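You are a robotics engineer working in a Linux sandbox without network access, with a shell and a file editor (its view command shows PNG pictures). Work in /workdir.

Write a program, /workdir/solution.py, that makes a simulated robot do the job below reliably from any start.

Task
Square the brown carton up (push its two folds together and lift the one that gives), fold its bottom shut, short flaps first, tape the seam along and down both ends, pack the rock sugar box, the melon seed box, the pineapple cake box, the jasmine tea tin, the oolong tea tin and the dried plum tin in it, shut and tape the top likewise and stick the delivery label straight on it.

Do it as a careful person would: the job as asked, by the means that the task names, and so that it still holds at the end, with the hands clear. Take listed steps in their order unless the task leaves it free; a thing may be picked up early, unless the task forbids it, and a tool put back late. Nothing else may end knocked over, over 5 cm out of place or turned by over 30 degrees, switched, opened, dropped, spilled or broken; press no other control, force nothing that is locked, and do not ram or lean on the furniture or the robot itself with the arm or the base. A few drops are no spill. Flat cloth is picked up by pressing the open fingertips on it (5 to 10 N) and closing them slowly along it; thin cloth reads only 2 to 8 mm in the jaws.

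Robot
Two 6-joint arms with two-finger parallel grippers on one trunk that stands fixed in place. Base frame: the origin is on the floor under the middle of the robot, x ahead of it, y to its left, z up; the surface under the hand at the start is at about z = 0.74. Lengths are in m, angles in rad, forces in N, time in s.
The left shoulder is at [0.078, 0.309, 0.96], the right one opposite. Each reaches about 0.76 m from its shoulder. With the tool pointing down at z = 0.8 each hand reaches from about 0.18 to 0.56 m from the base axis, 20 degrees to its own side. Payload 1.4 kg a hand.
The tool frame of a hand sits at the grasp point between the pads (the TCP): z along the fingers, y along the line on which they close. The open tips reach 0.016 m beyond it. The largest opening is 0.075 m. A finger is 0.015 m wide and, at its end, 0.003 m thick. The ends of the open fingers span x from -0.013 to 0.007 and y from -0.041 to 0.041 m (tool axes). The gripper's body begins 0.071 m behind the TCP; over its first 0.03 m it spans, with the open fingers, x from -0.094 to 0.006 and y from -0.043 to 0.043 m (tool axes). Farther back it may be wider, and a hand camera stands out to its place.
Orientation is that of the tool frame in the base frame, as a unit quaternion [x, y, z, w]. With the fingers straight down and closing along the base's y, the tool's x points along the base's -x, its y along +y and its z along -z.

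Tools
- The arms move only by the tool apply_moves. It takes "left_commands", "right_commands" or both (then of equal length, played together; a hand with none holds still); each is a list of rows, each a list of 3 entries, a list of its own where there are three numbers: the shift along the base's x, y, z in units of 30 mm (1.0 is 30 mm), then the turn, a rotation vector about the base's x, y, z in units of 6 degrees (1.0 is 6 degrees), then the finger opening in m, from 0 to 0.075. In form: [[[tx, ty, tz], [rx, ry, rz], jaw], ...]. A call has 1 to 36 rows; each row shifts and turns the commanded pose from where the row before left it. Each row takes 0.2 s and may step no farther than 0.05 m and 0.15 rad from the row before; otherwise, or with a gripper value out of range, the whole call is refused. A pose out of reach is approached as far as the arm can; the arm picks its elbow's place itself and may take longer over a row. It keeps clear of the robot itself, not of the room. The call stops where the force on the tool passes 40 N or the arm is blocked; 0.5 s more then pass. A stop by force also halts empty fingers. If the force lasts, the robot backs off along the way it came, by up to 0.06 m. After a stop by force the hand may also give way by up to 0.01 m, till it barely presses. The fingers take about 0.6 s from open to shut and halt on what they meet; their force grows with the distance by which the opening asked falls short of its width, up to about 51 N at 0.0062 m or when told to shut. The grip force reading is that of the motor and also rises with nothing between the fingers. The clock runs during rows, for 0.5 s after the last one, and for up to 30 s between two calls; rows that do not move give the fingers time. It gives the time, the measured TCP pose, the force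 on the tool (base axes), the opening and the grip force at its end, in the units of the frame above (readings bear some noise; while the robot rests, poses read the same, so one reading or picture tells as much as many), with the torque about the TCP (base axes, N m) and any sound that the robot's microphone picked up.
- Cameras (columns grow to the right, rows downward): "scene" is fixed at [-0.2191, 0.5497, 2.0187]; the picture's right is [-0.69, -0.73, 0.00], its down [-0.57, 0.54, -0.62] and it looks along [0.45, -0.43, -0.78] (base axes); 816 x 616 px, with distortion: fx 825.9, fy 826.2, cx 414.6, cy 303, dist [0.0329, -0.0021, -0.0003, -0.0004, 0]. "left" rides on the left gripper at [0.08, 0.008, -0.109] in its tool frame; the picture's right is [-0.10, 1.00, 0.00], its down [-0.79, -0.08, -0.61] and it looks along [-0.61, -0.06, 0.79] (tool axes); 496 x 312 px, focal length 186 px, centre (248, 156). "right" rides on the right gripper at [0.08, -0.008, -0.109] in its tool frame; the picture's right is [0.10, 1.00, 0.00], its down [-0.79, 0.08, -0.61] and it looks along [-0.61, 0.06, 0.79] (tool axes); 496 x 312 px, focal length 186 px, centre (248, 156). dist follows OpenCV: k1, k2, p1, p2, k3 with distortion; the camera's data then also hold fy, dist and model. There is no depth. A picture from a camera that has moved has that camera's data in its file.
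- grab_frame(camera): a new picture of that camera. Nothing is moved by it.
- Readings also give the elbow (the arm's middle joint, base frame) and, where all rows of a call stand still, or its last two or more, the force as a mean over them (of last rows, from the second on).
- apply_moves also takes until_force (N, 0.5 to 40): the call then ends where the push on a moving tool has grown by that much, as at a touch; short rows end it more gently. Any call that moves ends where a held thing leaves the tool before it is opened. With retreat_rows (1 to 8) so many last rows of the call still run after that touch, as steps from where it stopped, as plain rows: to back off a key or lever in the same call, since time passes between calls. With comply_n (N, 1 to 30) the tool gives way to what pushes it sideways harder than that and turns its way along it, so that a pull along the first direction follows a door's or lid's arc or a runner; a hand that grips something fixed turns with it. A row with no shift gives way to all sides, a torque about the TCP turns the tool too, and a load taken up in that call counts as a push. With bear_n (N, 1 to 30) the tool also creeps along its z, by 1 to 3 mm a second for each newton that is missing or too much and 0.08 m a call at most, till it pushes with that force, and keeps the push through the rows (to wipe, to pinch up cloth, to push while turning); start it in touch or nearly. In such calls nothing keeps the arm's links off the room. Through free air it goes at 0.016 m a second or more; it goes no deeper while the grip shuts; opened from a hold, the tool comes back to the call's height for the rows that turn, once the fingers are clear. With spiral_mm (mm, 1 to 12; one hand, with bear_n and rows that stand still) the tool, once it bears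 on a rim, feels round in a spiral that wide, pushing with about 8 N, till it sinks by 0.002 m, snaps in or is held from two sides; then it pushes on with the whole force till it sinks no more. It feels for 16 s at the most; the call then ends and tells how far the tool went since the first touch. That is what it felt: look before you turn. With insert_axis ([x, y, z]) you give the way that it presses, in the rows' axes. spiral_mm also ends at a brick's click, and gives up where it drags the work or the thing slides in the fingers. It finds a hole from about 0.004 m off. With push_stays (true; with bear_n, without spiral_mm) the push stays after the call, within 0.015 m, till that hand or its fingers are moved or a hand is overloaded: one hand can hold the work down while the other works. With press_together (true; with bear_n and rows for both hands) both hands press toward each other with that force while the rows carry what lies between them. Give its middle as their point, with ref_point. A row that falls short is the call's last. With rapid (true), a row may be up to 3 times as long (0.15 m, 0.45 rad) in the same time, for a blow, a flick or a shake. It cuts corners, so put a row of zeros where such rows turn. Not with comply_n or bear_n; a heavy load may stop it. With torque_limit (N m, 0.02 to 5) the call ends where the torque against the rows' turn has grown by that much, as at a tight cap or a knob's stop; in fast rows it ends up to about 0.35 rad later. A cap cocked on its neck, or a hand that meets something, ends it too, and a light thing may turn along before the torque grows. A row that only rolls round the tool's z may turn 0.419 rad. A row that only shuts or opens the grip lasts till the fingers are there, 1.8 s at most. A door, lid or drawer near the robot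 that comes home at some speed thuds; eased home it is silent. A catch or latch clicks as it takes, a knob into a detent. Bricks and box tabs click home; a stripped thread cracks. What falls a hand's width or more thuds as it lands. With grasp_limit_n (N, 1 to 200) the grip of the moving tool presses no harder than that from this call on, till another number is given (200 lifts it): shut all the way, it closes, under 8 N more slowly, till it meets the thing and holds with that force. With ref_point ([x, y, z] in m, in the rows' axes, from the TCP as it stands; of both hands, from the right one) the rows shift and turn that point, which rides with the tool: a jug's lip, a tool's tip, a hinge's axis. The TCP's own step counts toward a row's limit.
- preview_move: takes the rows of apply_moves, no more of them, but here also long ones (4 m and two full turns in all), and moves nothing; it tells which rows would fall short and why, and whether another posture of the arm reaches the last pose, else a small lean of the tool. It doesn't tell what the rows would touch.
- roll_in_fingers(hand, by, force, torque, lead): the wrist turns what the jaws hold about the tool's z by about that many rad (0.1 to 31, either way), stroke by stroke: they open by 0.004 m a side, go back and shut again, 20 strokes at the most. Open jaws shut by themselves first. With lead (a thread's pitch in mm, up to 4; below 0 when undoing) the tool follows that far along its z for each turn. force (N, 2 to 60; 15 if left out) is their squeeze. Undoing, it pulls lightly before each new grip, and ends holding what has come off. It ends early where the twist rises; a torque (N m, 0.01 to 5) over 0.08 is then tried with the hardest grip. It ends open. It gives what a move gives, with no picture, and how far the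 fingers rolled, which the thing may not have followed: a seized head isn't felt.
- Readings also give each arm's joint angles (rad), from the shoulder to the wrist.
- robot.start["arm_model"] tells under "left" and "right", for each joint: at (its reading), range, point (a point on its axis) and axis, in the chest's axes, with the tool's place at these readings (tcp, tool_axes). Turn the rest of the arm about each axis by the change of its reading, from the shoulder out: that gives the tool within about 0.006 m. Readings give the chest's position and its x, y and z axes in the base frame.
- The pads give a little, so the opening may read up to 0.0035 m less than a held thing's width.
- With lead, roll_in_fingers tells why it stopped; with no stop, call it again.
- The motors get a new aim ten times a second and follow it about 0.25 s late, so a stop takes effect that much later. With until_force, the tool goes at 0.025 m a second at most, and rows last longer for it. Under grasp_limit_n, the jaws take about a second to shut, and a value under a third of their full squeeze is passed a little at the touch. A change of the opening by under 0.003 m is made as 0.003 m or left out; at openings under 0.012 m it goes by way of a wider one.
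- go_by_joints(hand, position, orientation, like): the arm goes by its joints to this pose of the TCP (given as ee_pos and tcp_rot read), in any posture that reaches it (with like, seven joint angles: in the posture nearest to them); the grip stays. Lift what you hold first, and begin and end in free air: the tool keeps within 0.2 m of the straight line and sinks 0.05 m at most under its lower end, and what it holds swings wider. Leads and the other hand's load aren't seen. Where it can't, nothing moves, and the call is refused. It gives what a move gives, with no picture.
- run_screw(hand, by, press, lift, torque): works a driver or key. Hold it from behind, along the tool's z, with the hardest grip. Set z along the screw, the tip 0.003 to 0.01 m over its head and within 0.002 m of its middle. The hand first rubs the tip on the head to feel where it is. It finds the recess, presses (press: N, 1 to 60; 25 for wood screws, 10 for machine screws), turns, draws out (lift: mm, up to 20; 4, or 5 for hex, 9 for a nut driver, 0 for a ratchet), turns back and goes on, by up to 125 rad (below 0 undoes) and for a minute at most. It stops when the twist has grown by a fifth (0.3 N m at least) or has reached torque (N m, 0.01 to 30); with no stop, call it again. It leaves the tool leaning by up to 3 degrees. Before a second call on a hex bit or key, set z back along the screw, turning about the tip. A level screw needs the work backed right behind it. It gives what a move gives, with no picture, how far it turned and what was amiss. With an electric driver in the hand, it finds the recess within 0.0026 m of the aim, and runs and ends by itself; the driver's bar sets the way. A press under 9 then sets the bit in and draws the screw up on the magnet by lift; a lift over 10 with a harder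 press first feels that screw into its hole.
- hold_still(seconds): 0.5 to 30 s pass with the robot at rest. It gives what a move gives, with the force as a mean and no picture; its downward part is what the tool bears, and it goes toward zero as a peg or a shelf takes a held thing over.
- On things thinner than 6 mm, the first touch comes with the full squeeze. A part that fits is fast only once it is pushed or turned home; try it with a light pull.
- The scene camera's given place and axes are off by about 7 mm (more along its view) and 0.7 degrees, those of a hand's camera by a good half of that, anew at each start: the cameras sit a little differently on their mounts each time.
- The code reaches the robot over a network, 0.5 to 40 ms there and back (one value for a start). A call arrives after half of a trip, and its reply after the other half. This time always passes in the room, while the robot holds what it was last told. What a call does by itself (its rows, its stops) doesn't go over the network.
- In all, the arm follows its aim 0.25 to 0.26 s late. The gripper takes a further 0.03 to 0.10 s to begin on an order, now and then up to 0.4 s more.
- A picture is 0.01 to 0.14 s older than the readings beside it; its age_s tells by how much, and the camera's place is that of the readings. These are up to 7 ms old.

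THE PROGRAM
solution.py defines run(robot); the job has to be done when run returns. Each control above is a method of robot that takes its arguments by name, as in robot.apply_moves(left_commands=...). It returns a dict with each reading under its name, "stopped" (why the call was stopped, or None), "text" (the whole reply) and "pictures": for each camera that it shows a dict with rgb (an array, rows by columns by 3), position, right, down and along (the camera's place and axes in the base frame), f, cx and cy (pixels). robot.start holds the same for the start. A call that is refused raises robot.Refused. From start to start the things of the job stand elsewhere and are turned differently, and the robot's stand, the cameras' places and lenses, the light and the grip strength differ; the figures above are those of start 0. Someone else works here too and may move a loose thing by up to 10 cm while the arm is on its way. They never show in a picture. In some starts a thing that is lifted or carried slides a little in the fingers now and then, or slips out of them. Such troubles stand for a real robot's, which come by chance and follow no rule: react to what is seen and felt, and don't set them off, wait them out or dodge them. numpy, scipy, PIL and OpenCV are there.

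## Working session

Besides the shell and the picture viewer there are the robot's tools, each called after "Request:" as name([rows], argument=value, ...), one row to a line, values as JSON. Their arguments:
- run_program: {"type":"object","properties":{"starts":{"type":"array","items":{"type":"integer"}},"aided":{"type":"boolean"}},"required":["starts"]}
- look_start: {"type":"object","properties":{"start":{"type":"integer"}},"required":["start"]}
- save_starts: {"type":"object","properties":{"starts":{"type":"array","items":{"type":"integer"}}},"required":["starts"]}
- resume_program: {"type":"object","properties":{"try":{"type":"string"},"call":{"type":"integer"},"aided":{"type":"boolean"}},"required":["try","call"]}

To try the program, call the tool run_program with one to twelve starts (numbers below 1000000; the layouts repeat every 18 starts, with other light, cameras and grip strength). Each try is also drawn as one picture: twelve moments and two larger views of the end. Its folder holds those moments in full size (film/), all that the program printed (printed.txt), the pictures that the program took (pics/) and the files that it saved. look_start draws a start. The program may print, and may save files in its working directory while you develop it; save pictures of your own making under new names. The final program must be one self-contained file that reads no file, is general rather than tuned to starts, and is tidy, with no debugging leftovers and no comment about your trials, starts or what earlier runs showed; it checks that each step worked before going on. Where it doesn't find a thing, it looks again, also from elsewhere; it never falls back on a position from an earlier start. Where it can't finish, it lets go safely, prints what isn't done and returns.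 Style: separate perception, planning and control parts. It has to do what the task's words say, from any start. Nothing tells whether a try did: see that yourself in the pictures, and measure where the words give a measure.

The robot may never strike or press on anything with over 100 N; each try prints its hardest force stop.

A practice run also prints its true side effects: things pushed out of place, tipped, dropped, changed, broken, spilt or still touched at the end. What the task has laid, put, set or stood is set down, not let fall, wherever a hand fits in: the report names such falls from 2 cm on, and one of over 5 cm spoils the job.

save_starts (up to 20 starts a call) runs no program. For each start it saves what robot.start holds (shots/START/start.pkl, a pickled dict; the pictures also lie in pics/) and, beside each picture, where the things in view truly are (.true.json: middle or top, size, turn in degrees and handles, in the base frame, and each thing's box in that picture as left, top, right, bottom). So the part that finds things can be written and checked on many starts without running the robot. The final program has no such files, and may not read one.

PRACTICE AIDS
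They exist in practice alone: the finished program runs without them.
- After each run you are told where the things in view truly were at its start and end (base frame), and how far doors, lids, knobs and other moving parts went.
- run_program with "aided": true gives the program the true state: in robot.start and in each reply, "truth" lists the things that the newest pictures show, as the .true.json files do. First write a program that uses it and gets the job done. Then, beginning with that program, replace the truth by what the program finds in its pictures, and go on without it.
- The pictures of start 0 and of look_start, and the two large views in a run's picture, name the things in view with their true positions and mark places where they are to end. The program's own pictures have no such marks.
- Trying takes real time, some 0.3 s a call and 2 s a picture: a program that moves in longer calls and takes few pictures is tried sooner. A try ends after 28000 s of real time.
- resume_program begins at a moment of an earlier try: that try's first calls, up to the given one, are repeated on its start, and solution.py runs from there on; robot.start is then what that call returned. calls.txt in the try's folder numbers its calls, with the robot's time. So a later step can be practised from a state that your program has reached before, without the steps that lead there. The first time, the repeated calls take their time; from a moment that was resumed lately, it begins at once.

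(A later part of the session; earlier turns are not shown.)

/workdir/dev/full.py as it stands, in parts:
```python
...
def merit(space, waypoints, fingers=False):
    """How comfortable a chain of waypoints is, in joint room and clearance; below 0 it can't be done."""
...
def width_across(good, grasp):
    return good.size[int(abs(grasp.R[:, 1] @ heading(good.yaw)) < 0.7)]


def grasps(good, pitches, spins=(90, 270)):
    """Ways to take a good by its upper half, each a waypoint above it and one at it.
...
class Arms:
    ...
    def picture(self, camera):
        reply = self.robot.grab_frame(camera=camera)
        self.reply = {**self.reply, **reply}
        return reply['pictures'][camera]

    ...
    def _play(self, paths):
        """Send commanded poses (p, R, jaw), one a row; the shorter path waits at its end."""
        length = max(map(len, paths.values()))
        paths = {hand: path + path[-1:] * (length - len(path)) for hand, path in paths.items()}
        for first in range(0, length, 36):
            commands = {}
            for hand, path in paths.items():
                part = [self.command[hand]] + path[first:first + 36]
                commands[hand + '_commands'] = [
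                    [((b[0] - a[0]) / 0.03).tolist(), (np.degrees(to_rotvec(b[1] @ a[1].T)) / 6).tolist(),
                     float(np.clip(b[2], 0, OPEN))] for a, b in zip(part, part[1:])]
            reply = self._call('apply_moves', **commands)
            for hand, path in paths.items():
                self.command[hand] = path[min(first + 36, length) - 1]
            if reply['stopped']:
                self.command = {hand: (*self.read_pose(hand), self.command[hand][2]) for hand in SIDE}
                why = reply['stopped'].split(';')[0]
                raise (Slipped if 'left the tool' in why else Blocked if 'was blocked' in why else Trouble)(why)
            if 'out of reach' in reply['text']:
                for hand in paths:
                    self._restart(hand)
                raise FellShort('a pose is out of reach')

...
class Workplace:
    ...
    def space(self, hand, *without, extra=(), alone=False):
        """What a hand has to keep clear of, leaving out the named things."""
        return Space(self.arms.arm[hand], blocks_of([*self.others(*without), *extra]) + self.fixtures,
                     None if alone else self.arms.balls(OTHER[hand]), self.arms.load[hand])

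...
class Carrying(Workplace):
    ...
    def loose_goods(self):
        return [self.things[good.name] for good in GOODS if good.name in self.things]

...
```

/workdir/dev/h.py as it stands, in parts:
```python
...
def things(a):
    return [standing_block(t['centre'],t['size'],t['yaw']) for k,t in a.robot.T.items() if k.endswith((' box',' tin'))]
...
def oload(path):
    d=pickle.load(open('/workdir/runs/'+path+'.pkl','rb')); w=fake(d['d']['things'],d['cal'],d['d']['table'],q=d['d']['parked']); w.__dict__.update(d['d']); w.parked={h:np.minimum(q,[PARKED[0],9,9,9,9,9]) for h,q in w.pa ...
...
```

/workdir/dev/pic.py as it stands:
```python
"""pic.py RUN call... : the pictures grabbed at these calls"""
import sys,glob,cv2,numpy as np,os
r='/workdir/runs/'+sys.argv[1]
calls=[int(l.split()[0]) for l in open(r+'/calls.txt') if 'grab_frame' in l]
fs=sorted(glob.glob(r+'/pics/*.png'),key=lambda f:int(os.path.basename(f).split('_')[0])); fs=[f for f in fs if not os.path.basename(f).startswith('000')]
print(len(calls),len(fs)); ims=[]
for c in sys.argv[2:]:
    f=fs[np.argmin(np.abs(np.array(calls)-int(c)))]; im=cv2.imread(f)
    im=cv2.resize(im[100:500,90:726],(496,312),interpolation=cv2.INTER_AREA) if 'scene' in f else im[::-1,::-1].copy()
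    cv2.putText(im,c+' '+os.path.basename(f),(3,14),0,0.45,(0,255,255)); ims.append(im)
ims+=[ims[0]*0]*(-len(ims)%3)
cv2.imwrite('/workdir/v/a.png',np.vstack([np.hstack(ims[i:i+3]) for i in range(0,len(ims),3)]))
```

```bash
cd /workdir; cat src/e_travel.py src/f0_plan.py
```

```text
# ======================================================================================
# Planning: free ways
# ======================================================================================

ROBOT_BODY = [standing_block(vec(0, 0), (0.31, 0.82, 0.9), foot=0), replace(MAST, half=MAST.half + 0.01), HEAD]
KEPT_OFF = [replace(block, half=block.half + 0.018) for block in ROBOT_BODY[:1]] + ROBOT_BODY[1:]   # nearer moves are refused
PARKED = vec(-0.55, -0.35, 1.55, 1.3, math.pi / 2, 0)
TRAVEL_MARGIN = 0.03


class Trouble(Exception):
    """A step didn't go as it should."""


def apart(balls, others):
    return (np.linalg.norm(balls[:, None, :3] - others[:, :3], axis=-1) - balls[:, 3:] - others[:, 3]).min()


def allowed(balls, others):
    """How far a commanded posture is from being refused for coming near the robot's trunk or its other arm."""
    return min((KEPT_OFF[0].distance(balls[:-4, :3]) - balls[:-4, 3]).min() + 0.003, apart(balls, others) + 0.008,
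               apart(balls[-4:], others) - 0.012, apart(balls, others[-4:]) - 0.012)


class Space:
    """What one arm has to keep clear of; its fingers and its load may touch the work."""

    def __init__(self, arm, blocks, others=None, load=None, work=()):
        self.arm, self.others, self.load, self.work = arm, others, load, len(work)
        self.blocks = blocks = [*work, *blocks, *KEPT_OFF]
        self.middles = np.array([b.middle for b in blocks])
        self.halves = np.array([b.half for b in blocks])
        self.axes = np.array([b.axes for b in blocks])
        self.rounds = np.array([[b.is_round] for b in blocks])

    def clearance(self, q, jaw, fingers=True):
        """Least distance of the arm from anything; the fingers may be left out where they are to touch."""
        balls = self.arm.balls(q, jaw, self.load)[:-4]
        points, radii = balls[:, :3], balls[:, 3]
        gaps = box_distance((points[None] - self.middles[:, None]) @ self.axes, self.halves[:, None], self.rounds) - radii
        gaps[:self.work, :BOTH_FINGERS] = gaps[:self.work, BOTH_FINGERS + len(PALM_BALLS):-9] = 1
        heights = points[:, 2] - radii - TABLE
        heights[CAMERA_BALL] += 0.01    # the camera is flatter than its ball
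        least = np.vstack([gaps, heights])[:, 0 if fingers else TIP_BALLS:].min()
        least = min(least, (np.linalg.norm(points[:-3] - arm_base(self.arm.hand), axis=1) - radii[:-3]).min() - 0.082)
        return least if self.others is None else min(least, apart(balls, self.others))

    def headroom(self, q):
        """Least distance of the forearm's underside from anything; it is deeper than it is wide."""
        elbow, bend = self.arm.chain(q)[0][2:4]
        points = elbow + np.outer((0.2, 0.4, 0.6), bend - elbow)
        return box_distance((points[None] - self.middles[:, None]) @ self.axes, self.halves[:, None], self.rounds).min() - 0.06


class Roadmap:
    """Clear postures of an arm, the start and the goal first, and the straight joint moves between them."""

    def __init__(self, space, start, goal, jaw):
        self.space, self.jaw, self.nodes, self.checked = space, jaw, [start, goal], {}
        self.ends = [(q, space.clearance(q, jaw) - 0.003) for q in (start, goal)]

    def is_clear(self, q):
        """Near its ends, a way may be as tight as they are."""
        needed = min(TRAVEL_MARGIN, *(c + 0.04 * np.abs(q - end).max() for end, c in self.ends))
        return self.space.clearance(q, self.jaw) >= needed

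    def is_free(self, i, k):
        if (i, k) not in self.checked:
            a, b = self.nodes[i], self.nodes[k]
            steps = int(np.abs((b - a) * vec(1, 1, 1, 0.6, 0.6, 0.5)).max() / 0.025) + 2
            order = sorted(range(1, steps), key=lambda n: -(n & -n))
            self.checked[i, k] = self.checked[k, i] = all(self.is_clear(a + (b - a) * n / steps) for n in order)
        return self.checked[i, k]

    def add(self, postures):
        arm = self.space.arm
        self.nodes += [q for q in postures if self.is_clear(q) and arm.joints(*arm.pose(q))[1] > 0]

    def cheapest(self, price):
        """The postures of the cheapest free way, or None; price(lengths) gives what the moves cost."""
        nodes = np.array(self.nodes)
        costs = price(np.linalg.norm(nodes[:, None] - nodes, axis=-1))
        for pair, free in self.checked.items():
            costs[pair] *= free     # no cost, no move
        for _ in range(400):
            totals, before = dijkstra(costs, indices=0, return_predecessors=True)
            if totals[1] == math.inf:
                break
            way = [1]
            while way[0]:
                way.insert(0, before[way[0]])
            blocked = next((pair for pair in zip(way, way[1:]) if not self.is_free(*pair)), None)
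            if blocked is None:
                return list(nodes[way])
            costs[blocked] = costs[blocked[::-1]] = 0
        return None


def plan_travel(space, start, goal, jaw):
    """Joint postures from start to goal, with clear straight joint moves between them."""
    arm, roads, chance = space.arm, Roadmap(space, start, goal, jaw), np.random.default_rng(0)
    if roads.is_free(0, 1):
        return [start, goal]
    roads.add([PARKED])
    for q in (start, goal):
        p, R = arm.pose(q)
        vias = (arm.joints(p - back * R[:, 2] + up * Z, R)
                for back, up in ((0.04, 0), (0.08, 0), (0, 0.05), (0.04, 0.05), (0, 0.11), (0.08, 0.1), (0.04, 0.18)))
        roads.add([via for via, room in vias if room > 0.02] + [q - vec(0, lift, 0, 0, 0, 0) for lift in (0.15, 0.35, 0.7)])
    for spread in (0.0, 0.2, 0.35, 0.6):
        for _ in range(40 if spread else 0):
            q = start + (goal - start) * chance.choice([0, 1, chance.random()]) + chance.normal(0, spread, 6)
            roads.add([np.clip(q - vec(0, spread, 0, 0, 0, 0), JOINT_MIN + 0.2, JOINT_MAX - 0.2)])
        way = roads.cheapest(lambda lengths: lengths + 0.1)
        if way:
            return way
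    raise Trouble(f'no free way for the {arm.hand} arm')


def low_way(space, start, goal, jaw):
    """Like plan_travel, but the load stays as low as it can; None if no such way is found."""
    arm, roads = space.arm, Roadmap(space, start, goal, jaw)
    asides = [vec(x, SIDE[arm.hand] * y, 0) for x, y in ((0, 0), (0.04, 0), (0.02, 0.06), (0, 0.12))]
    for (p, R), aside in itertools.product(map(arm.pose, np.linspace(start, goal, 11)), asides):
        vias = (arm.joints(at_height(p + aside, z), R) for z in np.arange(TABLE + 0.05, TABLE + 0.45, 0.03))
        roads.add([via for via, room in vias if room > 0.05])
    heights = np.array([arm.balls(q, jaw, space.load)[:-4, 2].min() - TABLE for q in roads.nodes])
    return roads.cheapest(lambda lengths: (lengths + 0.05) * (0.1 + heights + heights[:, None]) * (lengths < 0.5))


def merit(space, waypoints, fingers=False):
    """How comfortable a chain of waypoints is, in joint room and clearance; below 0 it can't be done."""
    worst = 1.0
    for w in waypoints:
        worst = min(worst, space.arm.aims(w, space.load)[1] / 0.3)
        if worst < 0:
            break
        q = space.arm.joints(w.p, w.R)[0]
        worst = min(worst, space.clearance(q, w.jaw, fingers) / 0.02, space.headroom(q) / 0.02)
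    return worst


def best_of(options, score, what):
    """The option with the highest score; the first among equals."""
    top, best = max(((score(option), option) for option in options), key=lambda pair: pair[0])
    if top < 0:
        raise Trouble(f'no way to {what}')
    return best


# ======================================================================================
# Planning: viewpoints
# ======================================================================================

SIGHT = vec(-sin(20), 0, cos(20))       # a line of sight of a hand's camera that passes clear of the fingers


def viewpoints(space, target, distances, pitches, rolls=(0,), glances=(0,)):
    """Comfortable postures from which the hand's camera looks at a target, straight or at a glance to one side."""
    ahead = azimuth(target - arm_base(space.arm.hand))
    for distance, pitch, roll, glance, swing in itertools.product(distances, pitches, rolls, glances, range(-90, 91, 30)):
        R = aim(ahead + swing, pitch, roll)
        q, room = space.arm.joints(target - R @ (distance * turn(X, glance) @ SIGHT + CAMERA), R)
        if room > 0.12 and space.clearance(q, OPEN) > 0.025:
            yield q


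def parking_posture(arm, scene, blocks):
    """A folded posture in which the arm hides least of the table from the scene camera."""
    spots = scene.project(np.array(list(itertools.product(np.arange(0.25, 0.7, 0.03), np.arange(-0.6, 0.3, 0.03), [0.8]))))

    def score(q):
        view = replace(scene, hidden=np.zeros_like(scene.hidden))
        view.hide_balls(arm.balls(q, OPEN))
        return view.is_open(spots).mean() - 0.02 * norm(q - PARKED) if Space(arm, blocks).clearance(q, OPEN) > 0.03 else -1

    return best_of((PARKED + vec(swing, -back, 0.6 * back, 0, 0, 0) for swing in (0, -0.35, -0.7)
                    for back in (0, 0.4)), score, 'park')


def watching(space, target, scene, start):
    """A near posture that looks at a target from another side than the scene camera, and leaves it in its view."""
    to_scene = unit(scene - target)

    def score(q):
        balls = space.arm.balls(q, OPEN)
        off_line = np.linalg.norm(np.cross(balls[:, :3] - target, to_scene), axis=1) - balls[:, 3]
        p, R = space.arm.pose(q)
        return 10 * min(off_line.min(), 0.15) - max(0.5, unit(p + R @ CAMERA - target) @ to_scene) - 0.05 * norm(q - start)

    return max(viewpoints(space, target, (0.3, 0.37), (50, 70, 90), (-40, 0, 40)), key=score, default=None)


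def facing_viewpoints(spaces, spots, facing, things):
    """Hands and postures from which their cameras see spots on a face, the best first."""
    target, options = spots.mean(axis=0), []
    for hand, space in spaces.items():
        for q in viewpoints(space, target, (0.26, 0.33, 0.4), (35, 55, 75, 95, 110), (-45, 0, 45), (0, -30, 30)):
            p, R = space.arm.pose(q)
            eye = p + R @ CAMERA
            score = in_sight(eye, spots, facing, things).mean() * min(0.8, unit(eye - target) @ facing)
            options += [(score - 0.3 * norm(eye - target), hand, q)] * int(score > 0)
    return [option[1:] for option in sorted(options, key=lambda option: -option[0])]


def table_touches(space, table, targets):
    """Waypoints that have the shut fingers bear on bare table near the targets, each at another slant."""
    hand = space.arm.hand
    spots = [vec(x, y, TABLE) for x in np.arange(0.24, 0.64, 0.025) for y in np.arange(-0.6, 0.4, 0.025)]
    for target, (pitch, lean) in zip(targets, ((50, 0), (75, 30), (75, -30))):
        for spot in sorted(spots, key=lambda spot: norm(spot - target))[:200]:
            touch = pressing(spot, outward(hand, spot, pitch) @ turn(X, SIDE[hand] * lean), 5)
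            if table.room_at(spot)[0] > 0.04 and merit(space, [touch.shifted(up * Z) for up in (0.018, 0.06)], True) > 0.8:
                if min(block.distance(spot[None])[0] for block in space.blocks) > 0.025:
                    yield touch
                    break


def varied_viewpoints(space, targets):
    """A posture for each target, as unlike each other as can be."""
    chosen = []
    for target in targets:
        options = list(viewpoints(space, target, (0.28, 0.36, 0.45), (15, 35, 55, 75, 95), (-90, -45, 0, 45, 90)))
        if options:
            def novelty(q):
                far = norm(space.arm.pose(q)[0] - target)
                return min([norm((q - other) * vec(2, 1, 1, 1, 1, 0.7)) for other in chosen] + [2.0]) - 4 * far
            chosen.append(max(options, key=novelty))
    return chosen


# ======================================================================================
# Planning: manoeuvres and where to do them
# ======================================================================================

class NoRoom(Trouble):
    """There is no way to do some work."""


@dataclass
class Leg:
    """A part of a manoeuvre: waypoints by hand, for one hand or for both in step."""
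    chains: dict
    speed: float = 0.08     # 0 for any free way to the waypoint
    rows: int = 1           # at least so many to each waypoint
    exact: bool = False     # what friction leaves of the error is taken out at its end
    level: bool = False     # the same for hands that slide a thing over the table
    feels: bool = False     # it ends bearing down; the error in height that this shows is allowed for in later legs
    hold: float = 0.0       # seconds to stay at its end
    width: tuple = None     # the opening has to end between these
    slack: float = 0.04     # the hands have to end this near to their waypoints
    sound: str = None       # what has to be heard during it
    opens: bool = False     # the carton has to be seen no longer flat at its end
    after: object = None    # how the thing that is worked on stands at its end
    swept: tuple = ()       # blocks that have to be clear of the other things
    comfort: float = 1.0    # it is rated no higher than this


def reach(hand, waypoint):
    return Leg({hand: [waypoint]}, 0)


def move(hand, *waypoints, **details):
    return Leg({hand: list(waypoints)}, **details)


def both(*pairs, **details):
    return Leg({hand: [pair[hand] for pair in pairs] for hand in SIDE}, **details)


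def pinch_card(hand, waypoint):
    return move(hand, replace(waypoint, jaw=0), rows=4, width=(0.0005, 0.007))


def release(hand, waypoint, **details):
    return move(hand, waypoint, rows=3, **details)


class Planner:
    """Rates manoeuvres with a thing, given the arms, their postures and loads, and the other things."""

    def __init__(self, arms, postures, loads, blocks, table):
        self.arms, self.loads, self.blocks, self.table = arms, loads, blocks, table
        self.resting = {hand: arms[hand].balls(postures[hand], OPEN, loads[hand]) + vec(0, 0, 0, 0.02) for hand in SIDE}
        self.rim = np.vstack([block.rim() for block in blocks + ROBOT_BODY])
        self.rim = self.rim[(self.rim[:, 2] > TABLE - 0.01) & (self.rim[:, 0] < 0.85)]

    def room_for(self, *blocks, leaving=None):
        """How far blocks are from the other things; from what the block that they are leaving touches, no nearer will do."""
        excused = np.maximum(0, 0.006 - leaving.distance(self.rim)) if leaving else 0
        return min((block.distance(self.rim) + excused).min() for block in blocks)

    def footing(self, carton):
        """How safely the carton stands there: on the table and clear of the other things."""
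        hull = carton.hull()
        middle, corners = (self.table.room_at(carton.place + share * (hull.corners() - hull.middle)).min()
                           for share in ((0.5, 0.5) if carton.lying else (0.65, 1.0)))
        return min(self.room_for(hull), middle, corners + 0.0115) / 0.025

    def rate(self, legs, thing, floor=0.0):
        """How comfortable a manoeuvre is, in joint room and clearance; the rating stops once it is under floor."""
        worst = min([leg.comfort for leg in legs] + [
            self.room_for(*leg.swept, leaving=leg.level and thing.hull()) / 0.02 for leg in legs if leg.swept])
        for leg in legs:
            for hand, chain in leg.chains.items():
                for waypoint in chain:
                    if worst < floor:
                        return worst
                    worst = min(worst, self.arms[hand].aims(waypoint, self.loads[hand])[1] / 0.3)
        balls, commanded, pushes, work = dict(self.resting), dict(self.resting), {}, blocks_of([thing])
        for leg in legs:
            later = work if leg.after is None else blocks_of([leg.after])
            spaces = {hand: Space(self.arms[hand], self.blocks + work * (leg.speed == 0), None, self.loads[hand],
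                                  work if later is work else ()) for hand in leg.chains}
            for waypoints in zip(*leg.chains.values()):
                for (hand, space), w in zip(spaces.items(), waypoints):
                    if worst < floor:
                        return worst
                    q = space.arm.joints(w.p, w.R)[0]
                    space.others, balls[hand] = balls[OTHER[hand]], space.arm.balls(q, w.jaw, space.load)
                    worst = min(worst, space.clearance(q, w.jaw, leg.speed == 0) / 0.02)
                    pushes[hand] = norm(w.force) > 4
                    commanded[hand] = space.arm.commanded_balls(w, space.load) if pushes[hand] or space.load else balls[hand]
                    if any(pushes.values()):
                        worst = min(worst, allowed(commanded[hand], commanded[OTHER[hand]]) / 0.012)
            work = later
        return worst

    def choose(self, options, thing, floor=0.0, enough=0.6):
        """The first way that is comfortable enough or else the best, and its rating; None if none is above floor."""
        best = None
        for legs in options:
            rating = self.rate(legs, thing, floor)
            if rating > floor:
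                best, floor = legs, rating
                if rating >= enough:
                    break
        return best, floor

    def can_slide(self, carton, floor=0.15):
        """Whether the hands can get at the carton to slide it."""
        return self.choose(shifting(carton, carton), carton, floor, floor)[0] is not None

    def way_to_work(self, carton, stations, work, least, enough, mover):
        """The places to slide the carton to, so as to bring it to the best station for some work; none if it can stay.

        Stations come with how far they are off, which counts against their comfort. work(carton) gives each manoeuvre
        that is to be done there as its options and the carton at its start. The mover is the planner for the sliding.
        """
        best, score = None, -1.0
        for off, station in [(-0.1, carton)] + stations * mover.can_slide(carton, 0.0):
            floor, rating = max(least, score + off) + 0.05, self.footing(station)
            if floor > enough:
                break
            for options, start in work(station) if rating > floor else ():
                legs, found = self.choose(options, start, floor, min(rating, enough))
                rating = min(rating, found if legs else -1)
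                if legs is None:
                    break
            if rating > floor and station is carton:
                best, score = [], rating - off
            elif rating > floor and mover.can_slide(station) and (route := mover.route(carton, station)):
                best, score = route, min(rating, enough) - off
        if best is None:
            raise NoRoom('there is no room to work on the carton')
        return best

    def route(self, carton, goal):
        """The places to slide the carton to, one after the other, so as to bring it to a goal; None if there is no way."""
        def rating(a, b, floor):
            return self.choose(shifting(a, moved_to(a, b)), a, floor, 0.25)[1]

        best, floor = [goal], rating(carton, goal, 0.0)
        stops = [replace(carton, place=(carton.place + goal.place) / 2 + vec(x, y, 0), yaw=carton.yaw + t * (goal.yaw - carton.yaw))
                 for x in np.arange(-0.09, 0.04, 0.03) for y in np.arange(-0.09, 0.07, 0.03) for t in (0.5, 0.2, 0.8)]
        for stop in sorted(stops, key=lambda c: norm(c.place - carton.place) + norm(c.place - goal.place)):
            if floor < 0.2 and self.footing(stop) > floor + 0.05:
                found = rating(carton, stop, floor)
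                found = min(found, rating(stop, goal, floor)) if found > floor else floor
                if found > floor:
                    best, floor = [stop, goal], found
        return best if floor > 0 else None


def stations_near(carton, place, yaw, leeway):
    """Ways for the carton to stand on the table, with how far each is off a place and yaw, the nearest first."""
    stations = [replace(carton, place=vec(x, y, TABLE), yaw=yaw + spin) for x in np.arange(0.24, 0.58, 0.015)
                for y in np.arange(-0.36, 0.13, 0.015) for spin in np.arange(-leeway, leeway + 1, leeway / 4)]
    return sorted(((norm(c.place - place) + 0.003 * abs(c.yaw - yaw), c) for c in stations), key=lambda pair: pair[0])
```

```bash
cd /workdir; awk '{print $1,$2,$4}' runs/133_start118/calls.txt | sed -n '380,480p' | tr '\n' ';' | sed 's/apply_moves/m/g; s/grab_frame/G/g' | fold -w 200
```

```text
380 902.1 m;381 904.1 m;382 909.2 m;383 910.0 m;384 910.7 m;385 913.0 m;386 913.8 m;387 915.3 m;388 916.1 m;389 917.8 m;390 919.1 m;391 923.9 m;392 924.6 m;393 927.6 m;394 927.6 G;395 927.7 G;396 931.
1 m;397 931.1 G;398 931.1 G;399 932.4 m;400 933.1 m;401 933.9 m;402 935.0 m;403 935.7 m;404 936.5 m;405 937.2 m;406 937.9 m;407 939.3 m;408 940.2 m;409 941.9 m;410 942.9 m;411 946.0 m;412 946.8 m;413 
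947.7 m;414 950.9 m;415 950.9 G;416 951.1 G;417 951.1 G;418 951.3 G;419 957.0 m;420 957.0 G;421 963.5 m;422 963.5 G;423 963.8 G;424 965.1 G;425 970.2 m;426 970.3 G;427 977.0 m;428 980.6 m;429 980.7 G;
430 980.7 G;431 984.4 m;432 984.4 G;433 984.6 G;434 984.6 G;435 984.8 G;436 990.5 m;437 990.6 G;438 996.9 m;439 997.0 G;440 997.2 G;441 998.6 G;442 1003.8 m;443 1003.8 G;444 1010.5 m;445 1013.8 m;446 
1013.8 G;447 1013.9 G;448 1017.2 m;449 1017.2 G;450 1023.0 m;451 1023.0 G;452 1029.1 m;453 1029.1 G;454 1029.4 G;455 1030.5 G;456 1035.7 m;457 1035.7 G;458 1038.2 m;459 1039.1 m;460 1040.1 m;461 1045.
0 m;462 1045.0 G;463 1045.2 G;464 1045.3 G;465 1045.4 G;466 1051.2 m;467 1051.2 G;468 1057.7 m;469 1057.8 G;470 1058.0 G;471 1059.9 G;472 1065.1 m;473 1065.1 G;474 1072.0 m;475 1076.7 m;476 1076.7 G;4
77 1076.8 G;478 1081.7 m;479 1081.7 G;480 1081.9 G;
```

```bash
cd /workdir; python3 dev/pic.py 133_start118 394 395 397 398 415 416
```

```text
257 257
```

View /workdir/v/a.png

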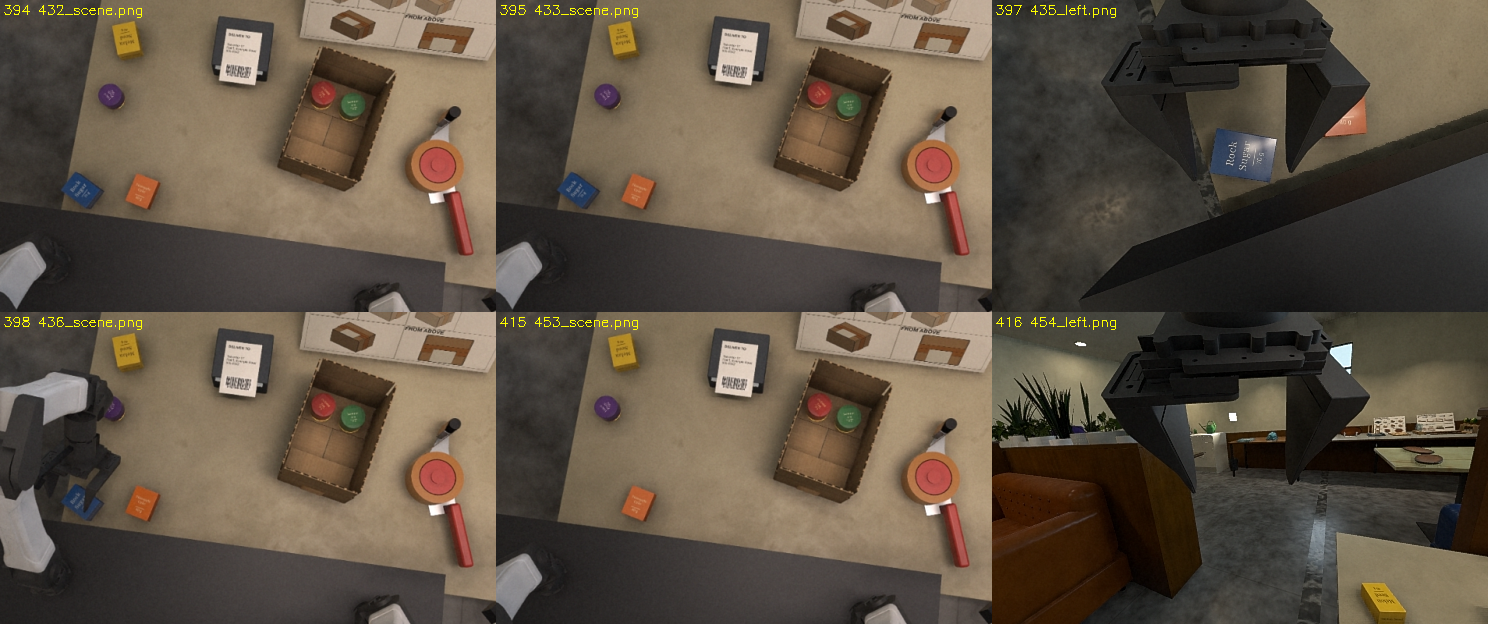

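```bash
cd /workdir; cat dev/o.sh; grep -n "class Good" -A32 src/c_things.py; grep -n "^GOODS" -A10 src/c_things.py; dev/o.sh <<'E'
w=oload('120_start64/5')
for g in w.loose_goods(): print(g.name,g.place.round(3),round(g.yaw),g.size)
E
```

```text
#!/bin/bash
# o.sh : run python from stdin with the dry harness
cd /workdir/dev; export OMP_NUM_THREADS=1
{ echo "from dry import *"; cat; } | python3 -
62:class Good:
63-    """One of the goods: place is under its middle, and its first size lies along yaw."""
64-    name: str
65-    colour: str
66-    size: tuple
67-    is_round: bool
68-    place: np.ndarray = None
69-    yaw: float = 0.0
70-    rolls: bool = False     # a tin on its side, which is handled like a box
71-
72-    def middle(self):
73-        return self.place + self.size[2] / 2 * Z
74-
75-    def ways_up(self):
76-        if self.is_round or self.rolls:
77-            height, diameter, _ = sorted(self.size)
78-            return [replace(self, size=(diameter, diameter, height), is_round=True, rolls=False),
79-                    replace(self, size=(height, diameter, diameter), is_round=False, rolls=True)]
80-        a, b, c = sorted(self.size)
81-        return [replace(self, size=size) for size in ((b, c, a), (a, c, b), (a, b, c))]
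82-
83-    def top_spots(self, share=0.7):
84-        """Points spread over the middle of its top."""
85-        spots = np.array(list(itertools.product(*[np.linspace(-share / 2, share / 2, 5)] * 2, [1]))) * self.size
86-        return self.place + spots @ turn(Z, self.yaw).T
87-
88-    def solids(self):
89-        if self.rolls:
90-            return [Solid(cylinder(self.size[1], self.size[0]), self.middle(), turn(Z, self.yaw) @ turn(Y, 90), self.colour)]
91-        shape = cylinder(*self.size[1:]) if self.is_round else cuboid(*self.size)
92-        return [Solid(shape, self.middle(), turn(Z, self.yaw), self.colour)]
93-
94-
95:GOODS = [Good('rock sugar box', 'blue', (0.048, 0.066, 0.036), False),
96-         Good('melon seed box', 'yellow', (0.05, 0.068, 0.038), False),
97-         Good('pineapple cake box', 'orange', (0.05, 0.062, 0.03), False),
98-         Good('jasmine tea tin', 'green', (0.052, 0.052, 0.04), True),
99-         Good('oolong tea tin', 'red', (0.052, 0.052, 0.04), True),
100-         Good('dried plum tin', 'purple', (0.05, 0.05, 0.034), True)]
101-
102-HALF_LENGTH, HALF_WIDTH = 0.1115, 0.0763    # from the middle of the carton to the middles of its walls
103-BOARD, FLAP = 0.0035, 0.075
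104-LONG_HINGE, SHORT_HINGE = 0.051, 0.047      # from the middle of the walls' height
105-NEAR, FAR = 'near', 'far'
rock sugar box [0.209 0.305 0.74 ] -28 (0.048, 0.066, 0.036)
melon seed box [0.55  0.267 0.74 ] -69 (0.05, 0.068, 0.038)
pineapple cake box [0.224 0.179 0.74 ] 77 (0.05, 0.062, 0.03)
jasmine tea tin [0.527 0.153 0.74 ] 1 (0.052, 0.052, 0.04)
oolong tea tin [0.425 0.13  0.74 ] -11 (0.052, 0.052, 0.04)
dried plum tin [0.42  0.281 0.74 ] -1 (0.05, 0.05, 0.034)
```

```bash
cd /workdir; timeout 500 dev/o.sh <<'E'
w=oload('120_start64/5')
good=w.things['rock sugar box']
for hand in ('left',):
    sp=w.space(hand,good.name)
    for side in (90,270,0,180):
        for skew in (0,14,-14,25,-25):
            row=[]
            for pitch in (85,100,70,115,58,130,48):
                t=list(grasps(good,[pitch],[side+skew]))
                row.append('%5.2f'%merit(sp,t[0][::-1],True) if t else '  -  ')
            print(side,skew,' '.join(row), round(width_across(good,t[0][1]),3))
E
```

```text
90 0 -1.41 -0.68 -2.00 -0.19 -2.33 -0.05 -2.50 0.048
90 14 -1.31 -1.10 -1.52 -0.90 -1.68 -0.72 -1.79 0.048
90 -14 -2.34 -1.30 -3.17 -0.11 -3.64  0.03 -3.88 0.048
90 25 -1.35 -1.30 -1.40 -1.25 -1.43 -1.21 -0.30 0.048
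90 -25 -2.93 -1.69 -3.92 -0.28 -0.05  0.28 -0.30 0.048
270 0 -2.64 -3.03 -0.50 -3.27 -1.18 -3.35 -1.68 0.048
270 14 -2.18 -2.38 -1.91 -2.50 -0.51 -2.55 -1.14 0.048
270 -14 -0.41 -3.73 -1.25 -4.08 -1.78 -4.19 -2.17 0.048
270 25 -1.55 -1.60 -1.49 -1.63 -1.43 -1.64 -0.65 0.048
270 -25 -1.14 -0.21 -1.81 -0.23 -2.23 -0.05 -2.51 0.048
0 0 -3.28 -1.94 -4.35 -0.39 -0.11  0.50 -0.43 0.066
0 14 -3.28 -2.21 -4.67 -0.51 -0.29  0.56 -0.76 0.066
0 -14 -2.65 -1.50 -3.18 -0.20 -2.89 -0.59 -2.80 0.066
0 25 -3.28 -2.27 -4.67 -0.55 -0.36  0.56 -0.88 0.066
0 -25 -1.99 -1.06 -2.43 -0.04 -2.11 -0.94 -2.13 0.066
180 0 -1.62 -0.76 -2.22 -0.36 -2.58 -0.22 -2.83 0.066
180 14 -2.57 -2.03 -2.91 -1.03 -3.11 -0.87 -3.24 0.066
180 -14 -0.69 -3.87 -1.50 -4.25 -2.03 -4.37 -2.39 0.066
180 25 -3.33 -3.15 -3.45 -2.74 -3.51 -5.86 -3.55 0.066
180 -25 -3.06 -3.55 -0.92 -3.85 -1.56 -3.95 -2.02 0.066
```

```bash
cd /workdir; cat src/a_geometry.py src/b_arm.py; grep -n "width_across" src/*.py
```

```text
"""Set up a carton, tape its bottom, pack six goods, tape its top and label it.

The file has five parts: geometry, models (arm and things), perception, planning and control,
followed by the steps of the job. Lengths are in metres, forces in newtons and angles in degrees,
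except joint angles and rotation vectors, which are in radians.
"""
import contextlib
import functools
import itertools
import math
from dataclasses import dataclass, field, replace

import cv2
import numpy as np
from scipy.sparse.csgraph import dijkstra
from scipy.spatial.transform import Rotation

# ======================================================================================
# Geometry
# ======================================================================================

X, Y, Z = np.eye(3)
NONE = np.zeros(3)
TABLE = 0.74


def vec(*values):
    return np.array(values, float)


def norm(v):
    return float(np.linalg.norm(v))


def unit(v):
    return np.asarray(v, float) / norm(v)


def sin(degrees):
    return math.sin(math.radians(degrees))


def cos(degrees):
    return math.cos(math.radians(degrees))


def heading(degrees):
    """Level unit vector at this azimuth."""
    return vec(cos(degrees), sin(degrees), 0)


def azimuth(v):
    return math.degrees(math.atan2(v[1], v[0]))


def wrap(degrees, period=360):
    return (degrees + period / 2) % period - period / 2


def at_height(p, z):
    return vec(p[0], p[1], z)


def from_rotvec(w):
    return cv2.Rodrigues(np.asarray(w, float))[0]


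def to_rotvec(R):
    return Rotation.from_matrix(R).as_rotvec()


def turn(axis, degrees):
    return from_rotvec(unit(axis) * math.radians(degrees))


def frame(z, y):
    """Rotation whose z is given and whose y is as near as can be to the given one."""
    z = unit(z)
    y = unit(y - z * np.dot(y, z))
    return np.column_stack([np.cross(y, z), y, z])


def aim(toward, pitch, roll=0):
    """Tool frame with the fingers toward an azimuth, pitched below the level, closing level."""
    return frame(cos(pitch) * heading(toward) - sin(pitch) * Z, heading(toward + 90)) @ turn(Z, roll)


def box_distance(local, half, is_round):
    """Distance of points from a box or an upright cylinder about the origin; below 0 inside."""
    d = np.abs(local)
    d[..., 0] = np.where(is_round, np.hypot(d[..., 0], d[..., 1]), d[..., 0])
    d[..., 1] *= np.logical_not(is_round)
    d -= half
    return np.linalg.norm(np.maximum(d, 0), axis=-1) + np.minimum(d.max(axis=-1), 0)


@dataclass
class Block:
    """An oriented box or cylinder: middle, half sizes and axes."""
    middle: np.ndarray
    half: np.ndarray
    axes: np.ndarray
    is_round: bool = False

    def distance(self, points):
        return box_distance((points - self.middle) @ self.axes, self.half, self.is_round)

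    def corners(self):
        signs = np.array(list(itertools.product((-1, 1), repeat=3)))
        return self.middle + (signs * self.half) @ self.axes.T

    def rim(self):
        """Points along its edges."""
        if self.is_round:
            return self.middle + np.array([(heading(a) + up * Z) * self.half[[0, 0, 2]]
                                           for a in range(0, 360, 30) for up in (-1, 1)]) @ self.axes.T
        corners = self.corners()
        return np.vstack([np.linspace(corners[i], corners[i | bit], 2 + int(norm(corners[i] - corners[i | bit]) / 0.025))
                          for i in range(8) for bit in (1, 2, 4) if not i & bit])


def standing_block(place, size, yaw=0.0, foot=TABLE):
    return Block(at_height(place, foot + size[2] / 2), np.asarray(size, float) / 2, turn(Z, yaw))


# ======================================================================================
# Models: the arms
# ======================================================================================

LEFT, RIGHT = 'left', 'right'
SIDE = {LEFT: 1, RIGHT: -1}
OTHER = {LEFT: RIGHT, RIGHT: LEFT}
OPEN = 0.075
TIP = vec(-0.003, 0, 0.016)                 # end of the fingers, in the tool frame
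GRIPPING_PITCH = 54                         # from here on the fingers press with their rubber ends
CAMERA = vec(0.08, 0, -0.109)
WRIST_TO_TCP = vec(0.044, 0, 0.1664)
UPPER_ARM, FOREARM, WRIST_LINK = 0.264, vec(0.245, 0, 0.06), 0.074
FLANGE = np.array([[0, 0, 1], [0, 1, 0], [-1, 0, 0.0]])
JOINT_MIN = vec(-2.583, -1.536, 0.035, -1.536, 0.17, -2.059)   # joint 5 is kept off its singular ends
JOINT_MAX = vec(3.019, 2.059, 3.054, 1.536, 2.97, 2.059)
STIFFNESS = vec(80, 80, 80, 10, 10, 10)     # N m per radian
HEAD = Block(vec(-0.005, 0, 1.495), vec(0.07, 0.105, 0.05), np.eye(3))
TRUNK = Block(vec(0, 0, 0.86), vec(0.15, 0.4, 0.04), np.eye(3))
MAST = Block(vec(-0.03, 0, 1.2), vec(0.03, 0.03, 0.3), np.eye(3))


def arm_base(hand):
    return vec(0.06, 0.3 * SIDE[hand], 0.96)


def ideal_chain(hand, q, tilt=np.eye(3)):
    """Joint places, joint axes, the axes of the forearm and the pose of the tool, as the robot reckons them."""
    s = SIDE[hand]
    A1 = tilt @ from_rotvec(-s * q[0] * Z)
    A2 = A1 @ from_rotvec(q[1] * Y)
    A3 = A2 @ from_rotvec((q[2] - math.pi / 2) * Y)
    A4 = A3 @ from_rotvec(q[3] * Y)
    A5 = A4 @ from_rotvec(s * (q[4] - math.pi / 2) * Z)
    R = A5 @ from_rotvec(-s * q[5] * X) @ FLANGE
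    shoulder = arm_base(hand) + 0.02 * A1[:, 0]
    elbow = shoulder + UPPER_ARM * A2[:, 2]
    bend = elbow + A3 @ FOREARM
    wrist = bend + WRIST_LINK * A4[:, 0]
    places = np.array([arm_base(hand), shoulder, elbow, bend, wrist, wrist])
    axes = np.array([-s * Z, A1[:, 1], A1[:, 1], A1[:, 1], s * A4[:, 2], -s * A5[:, 0]])
    return places, axes, A3, wrist + R @ WRIST_TO_TCP, R


def ideal_pose(hand, q):
    return ideal_chain(hand, q)[3:]


def ideal_joints(hand, p, R):
    """Joint angles for a tool pose, and how much farther the arm could stretch."""
    s = SIDE[hand]
    w = p - R @ WRIST_TO_TCP - arm_base(hand)
    swing = math.atan2(w[1], w[0])
    A = from_rotvec(swing * Z)
    z = A.T @ R[:, 2]
    yaw = math.asin(min(1, max(-1, z[1])))
    pitch = math.atan2(-z[2], z[0])
    if pitch < -math.pi / 2:
        pitch += 2 * math.pi
    out = math.hypot(w[0], w[1]) - 0.02 - WRIST_LINK * math.cos(pitch)
    up = w[2] + WRIST_LINK * math.sin(pitch)
    span, lower = math.hypot(out, up), math.hypot(FOREARM[0], FOREARM[2])
    fold = math.acos(min(1, max(-1, (span ** 2 - UPPER_ARM ** 2 - lower ** 2) / (2 * UPPER_ARM * lower))))
    q2 = math.atan2(out, up) - math.atan2(lower * math.sin(fold), UPPER_ARM + lower * math.cos(fold))
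    q3 = fold + math.atan2(FOREARM[2], FOREARM[0])
    B = (A @ from_rotvec(pitch * Y) @ from_rotvec(yaw * Z)).T @ R @ FLANGE.T
    q = vec(-s * swing, q2, q3, pitch - q2 - q3 + math.pi / 2, math.pi / 2 + s * yaw,
            -s * math.atan2(B[2, 1], B[1, 1]))
    return q, UPPER_ARM + lower - span


def joint_room(q):
    return min((q - JOINT_MIN).min(), (JOINT_MAX - q).min())


def sag(q):
    """How far the joints give under the arm's own weight without the motors reading it."""
    wrist = 1.1 * math.sin(q[1] + q[2] + q[3])
    elbow = wrist + 4.9 * math.sin(q[1] + q[2] - 0.24)
    return vec(0, 0.0014 * (elbow + 9 * math.sin(q[1])), 0.0014 * elbow, 0.0096 * wrist, 0, 0)


FINGER_BALLS = np.array([[-0.003, 0.001, 0.012, 0.004], [-0.007, 0.003, -0.002, 0.007], [-0.003, 0.005, -0.022, 0.009],
                         [-0.025, 0.005, -0.016, 0.009], [-0.005, 0.009, -0.042, 0.011], [-0.03, 0.008, -0.038, 0.012],
                         [-0.055, 0.008, -0.037, 0.011]]
                        + [[x, 0.012, -0.06, 0.013] for x in (-0.005, -0.031, -0.057, -0.083)])
PALM_BALLS = np.array([[x, y, -0.088, 0.02] for x in (-0.076, -0.044, -0.012) for y in (-0.024, 0, 0.024)]
                      + [[-0.044, 0, -0.125, 0.034], [*CAMERA, 0.02], [0.045, 0, -0.125, 0.012],
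                         [0.015, 0, -0.135, 0.012]])
TIP_BALLS, BOTH_FINGERS = 6, 2 * len(FINGER_BALLS)
CAMERA_BALL = BOTH_FINGERS + len(PALM_BALLS) - 3
FINGER_CORNERS = np.array([[x, y, 0.016] for x in (-0.013, 0.007) for y in (0, 0.003)]
                          + [[0.007, 0, -0.07], [0.007, 0.025, -0.07], [0.007, 0.025, -0.05], [-0.065, 0, -0.035],
                             [-0.065, 0.02, -0.05]])
# The outline of the open left gripper, from left to right as its camera sees it; the right one is its mirror image.
GRIPPER_EDGES = np.array([[[6.7, -57.4, -44], [4.1, -45.4, -8]], [[-14.8, -37.5, 2], [-30.7, -37.5, -22]],
                          [[-6.8, -22, -67.7], [-6.8, -8, -67.7]], [[0.7, 8, -60.5], [0.7, 22, -60.5]],
                          [[-30.7, 37.5, -22], [-14.8, 37.5, 2]], [[4.1, 45.4, -8], [6.7, 57.4, -44]]]) / 1000


def lowest_of_tips(p, R):
    """The height of the lowest corner of the shut fingers' ends."""
    return (p + R @ TIP)[2] - np.abs(R[2, :2]) @ vec(0.01, 0.003)


def hand_balls(jaw):
    """The gripper as balls (x, y, z, radius) in the tool frame, the TIP_BALLS of the fingers' ends first."""
    finger = FINGER_BALLS + vec(0, jaw / 2, 0, 0)
    return np.vstack([np.stack([finger, finger * vec(1, -1, 1, 1)], axis=1).reshape(-1, 4), PALM_BALLS])


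def arm_balls(hand, chain, jaw, load=None):
    """The gripper, what it holds and the links, as balls in the base frame; the last four are the upper arm."""
    (_, shoulder, elbow, bend, wrist, _), axes, forearm, p, R = chain
    tool = hand_balls(jaw) if load is None else np.vstack([hand_balls(jaw), load.balls])
    root = elbow + FOREARM[2] * forearm[:, 2]
    links = [[*(wrist + out * SIDE[hand] * axes[4]), 0.033] for out in (0, 0.045, 0.077)] + [[*bend, 0.045]]
    links += [[*(root + (bend - root) * t), 0.038] for t in (0.8, 0.6, 0.4, 0.2)] + [[*(root + elbow) / 2, 0.06]]
    links += [[*(shoulder + (elbow - shoulder) * t), 0.045] for t in (0.75, 0.5, 0.25)] + [[*shoulder, 0.06]]
    return np.vstack([np.column_stack([p + tool[:, :3] @ R.T, tool[:, 3]]), links])


class Arm:
    """An arm as it truly stands, in terms of the joint angles that its motors read.

    Its errors are six joint offsets, the shift of the tool in a middling posture and the tilt of its foot.
    """

    def __init__(self, hand, errors=(0,) * 11):
        self.hand, self.offsets, self.shift, self.tilt = hand, vec(*errors[:6]), NONE, from_rotvec([*errors[9:], 0])
        middling = vec(0.38, 0.15 * SIDE[hand], 0.82)
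        self.shift = middling + errors[6:9] - self.pose(ideal_joints(hand, middling, aim(0, 90))[0])[0]

    def chain(self, q):
        places, axes, forearm, p, R = ideal_chain(self.hand, q + self.offsets + sag(q), self.tilt)
        return places + self.shift, axes, forearm, p + self.shift, R

    def pose(self, q):
        return self.chain(q)[3:]

    def joints(self, p, R):
        """Joint angles for a tool pose, and the room left to the nearest limit (below 0: out of reach)."""
        foot = arm_base(self.hand)
        q, stretch = ideal_joints(self.hand, foot + (p - self.shift - foot) @ self.tilt, self.tilt.T @ R)
        q = q - self.offsets - sag(q - self.offsets)
        return q, min(joint_room(q), 10 * stretch)

    def aims(self, waypoint, load=None):
        """The joint aims that make the soft arm hold a waypoint, and the room left to their limits."""
        q, room = self.joints(waypoint.p, waypoint.R)
        pushes = [(waypoint.force, waypoint.p if waypoint.point is None else waypoint.point)]
        if load is not None:
            pushes.append((load.weight * Z, waypoint.p + waypoint.R @ load.centre))
        elif not waypoint.force.any() and not waypoint.torque.any():
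            return q, room
        places, axes = self.chain(q)[:2]
        moments = sum(np.cross(point - places, force) for force, point in pushes) + waypoint.torque
        q = q + (axes * moments).sum(axis=1) / STIFFNESS
        return q, min(room, joint_room(q))

    def lead(self, waypoint):
        """How far the command has to lie beyond a waypoint for its force."""
        return norm(self.pose(self.aims(waypoint)[0])[0] - waypoint.p)

    def balls(self, q, jaw, load=None):
        return arm_balls(self.hand, self.chain(q), jaw, load)

    def commanded_balls(self, waypoint, load=None):
        """The arm as the robot reckons it when it is told to hold a waypoint."""
        return arm_balls(self.hand, ideal_chain(self.hand, self.aims(waypoint, load)[0]), waypoint.jaw)


@dataclass
class Load:
    """What a hand holds: its weight, centre of mass and balls, in the tool frame."""
    weight: float
    centre: np.ndarray
    balls: np.ndarray


@dataclass
class Waypoint:
    """Where the tool is to be, and the force (at a point) and torque that it is to exert there."""
    p: np.ndarray
    R: np.ndarray
    jaw: float = 0.0
    force: np.ndarray = field(default_factory=NONE.copy)
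    point: np.ndarray = None
    torque: np.ndarray = field(default_factory=NONE.copy)

    def shifted(self, by, **changes):
        point = None if self.point is None else self.point + by
        return replace(self, p=self.p + by, point=point, **changes)

    def turned(self, Q, pivot, **changes):
        point = None if self.point is None else pivot + Q @ (self.point - pivot)
        return replace(self, p=pivot + Q @ (self.p - pivot), R=Q @ self.R, point=point, **changes)


def fingertip(point, R, force=NONE, jaw=0.0):
    """Waypoint that has the end of the fingers at a point."""
    return Waypoint(point - R @ TIP, R, jaw, force, point)


def pressing(point, R, push, jaw=0.0):
    """Waypoint that has the lowest corner of the fingers bear down on a point."""
    return fingertip(point + 0.01 * abs(R[2, 0]) * Z, R, -push * Z, jaw)


src/f5_goods.py:42:def width_across(good, grasp):
src/f5_goods.py:55:        grasp.jaw = min(OPEN, width_across(good, grasp) + 0.02 + 0.01 * bool(spin % 90 and not good.is_round))
src/f5_goods.py:74:    load, jaw = held(good, taking[-1]), width_across(good, taking[-1]) + 0.006
src/h_work2.py:22:        width = (width_across(good, grasp) - 0.006, width_across(good, grasp) + 0.004)
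```

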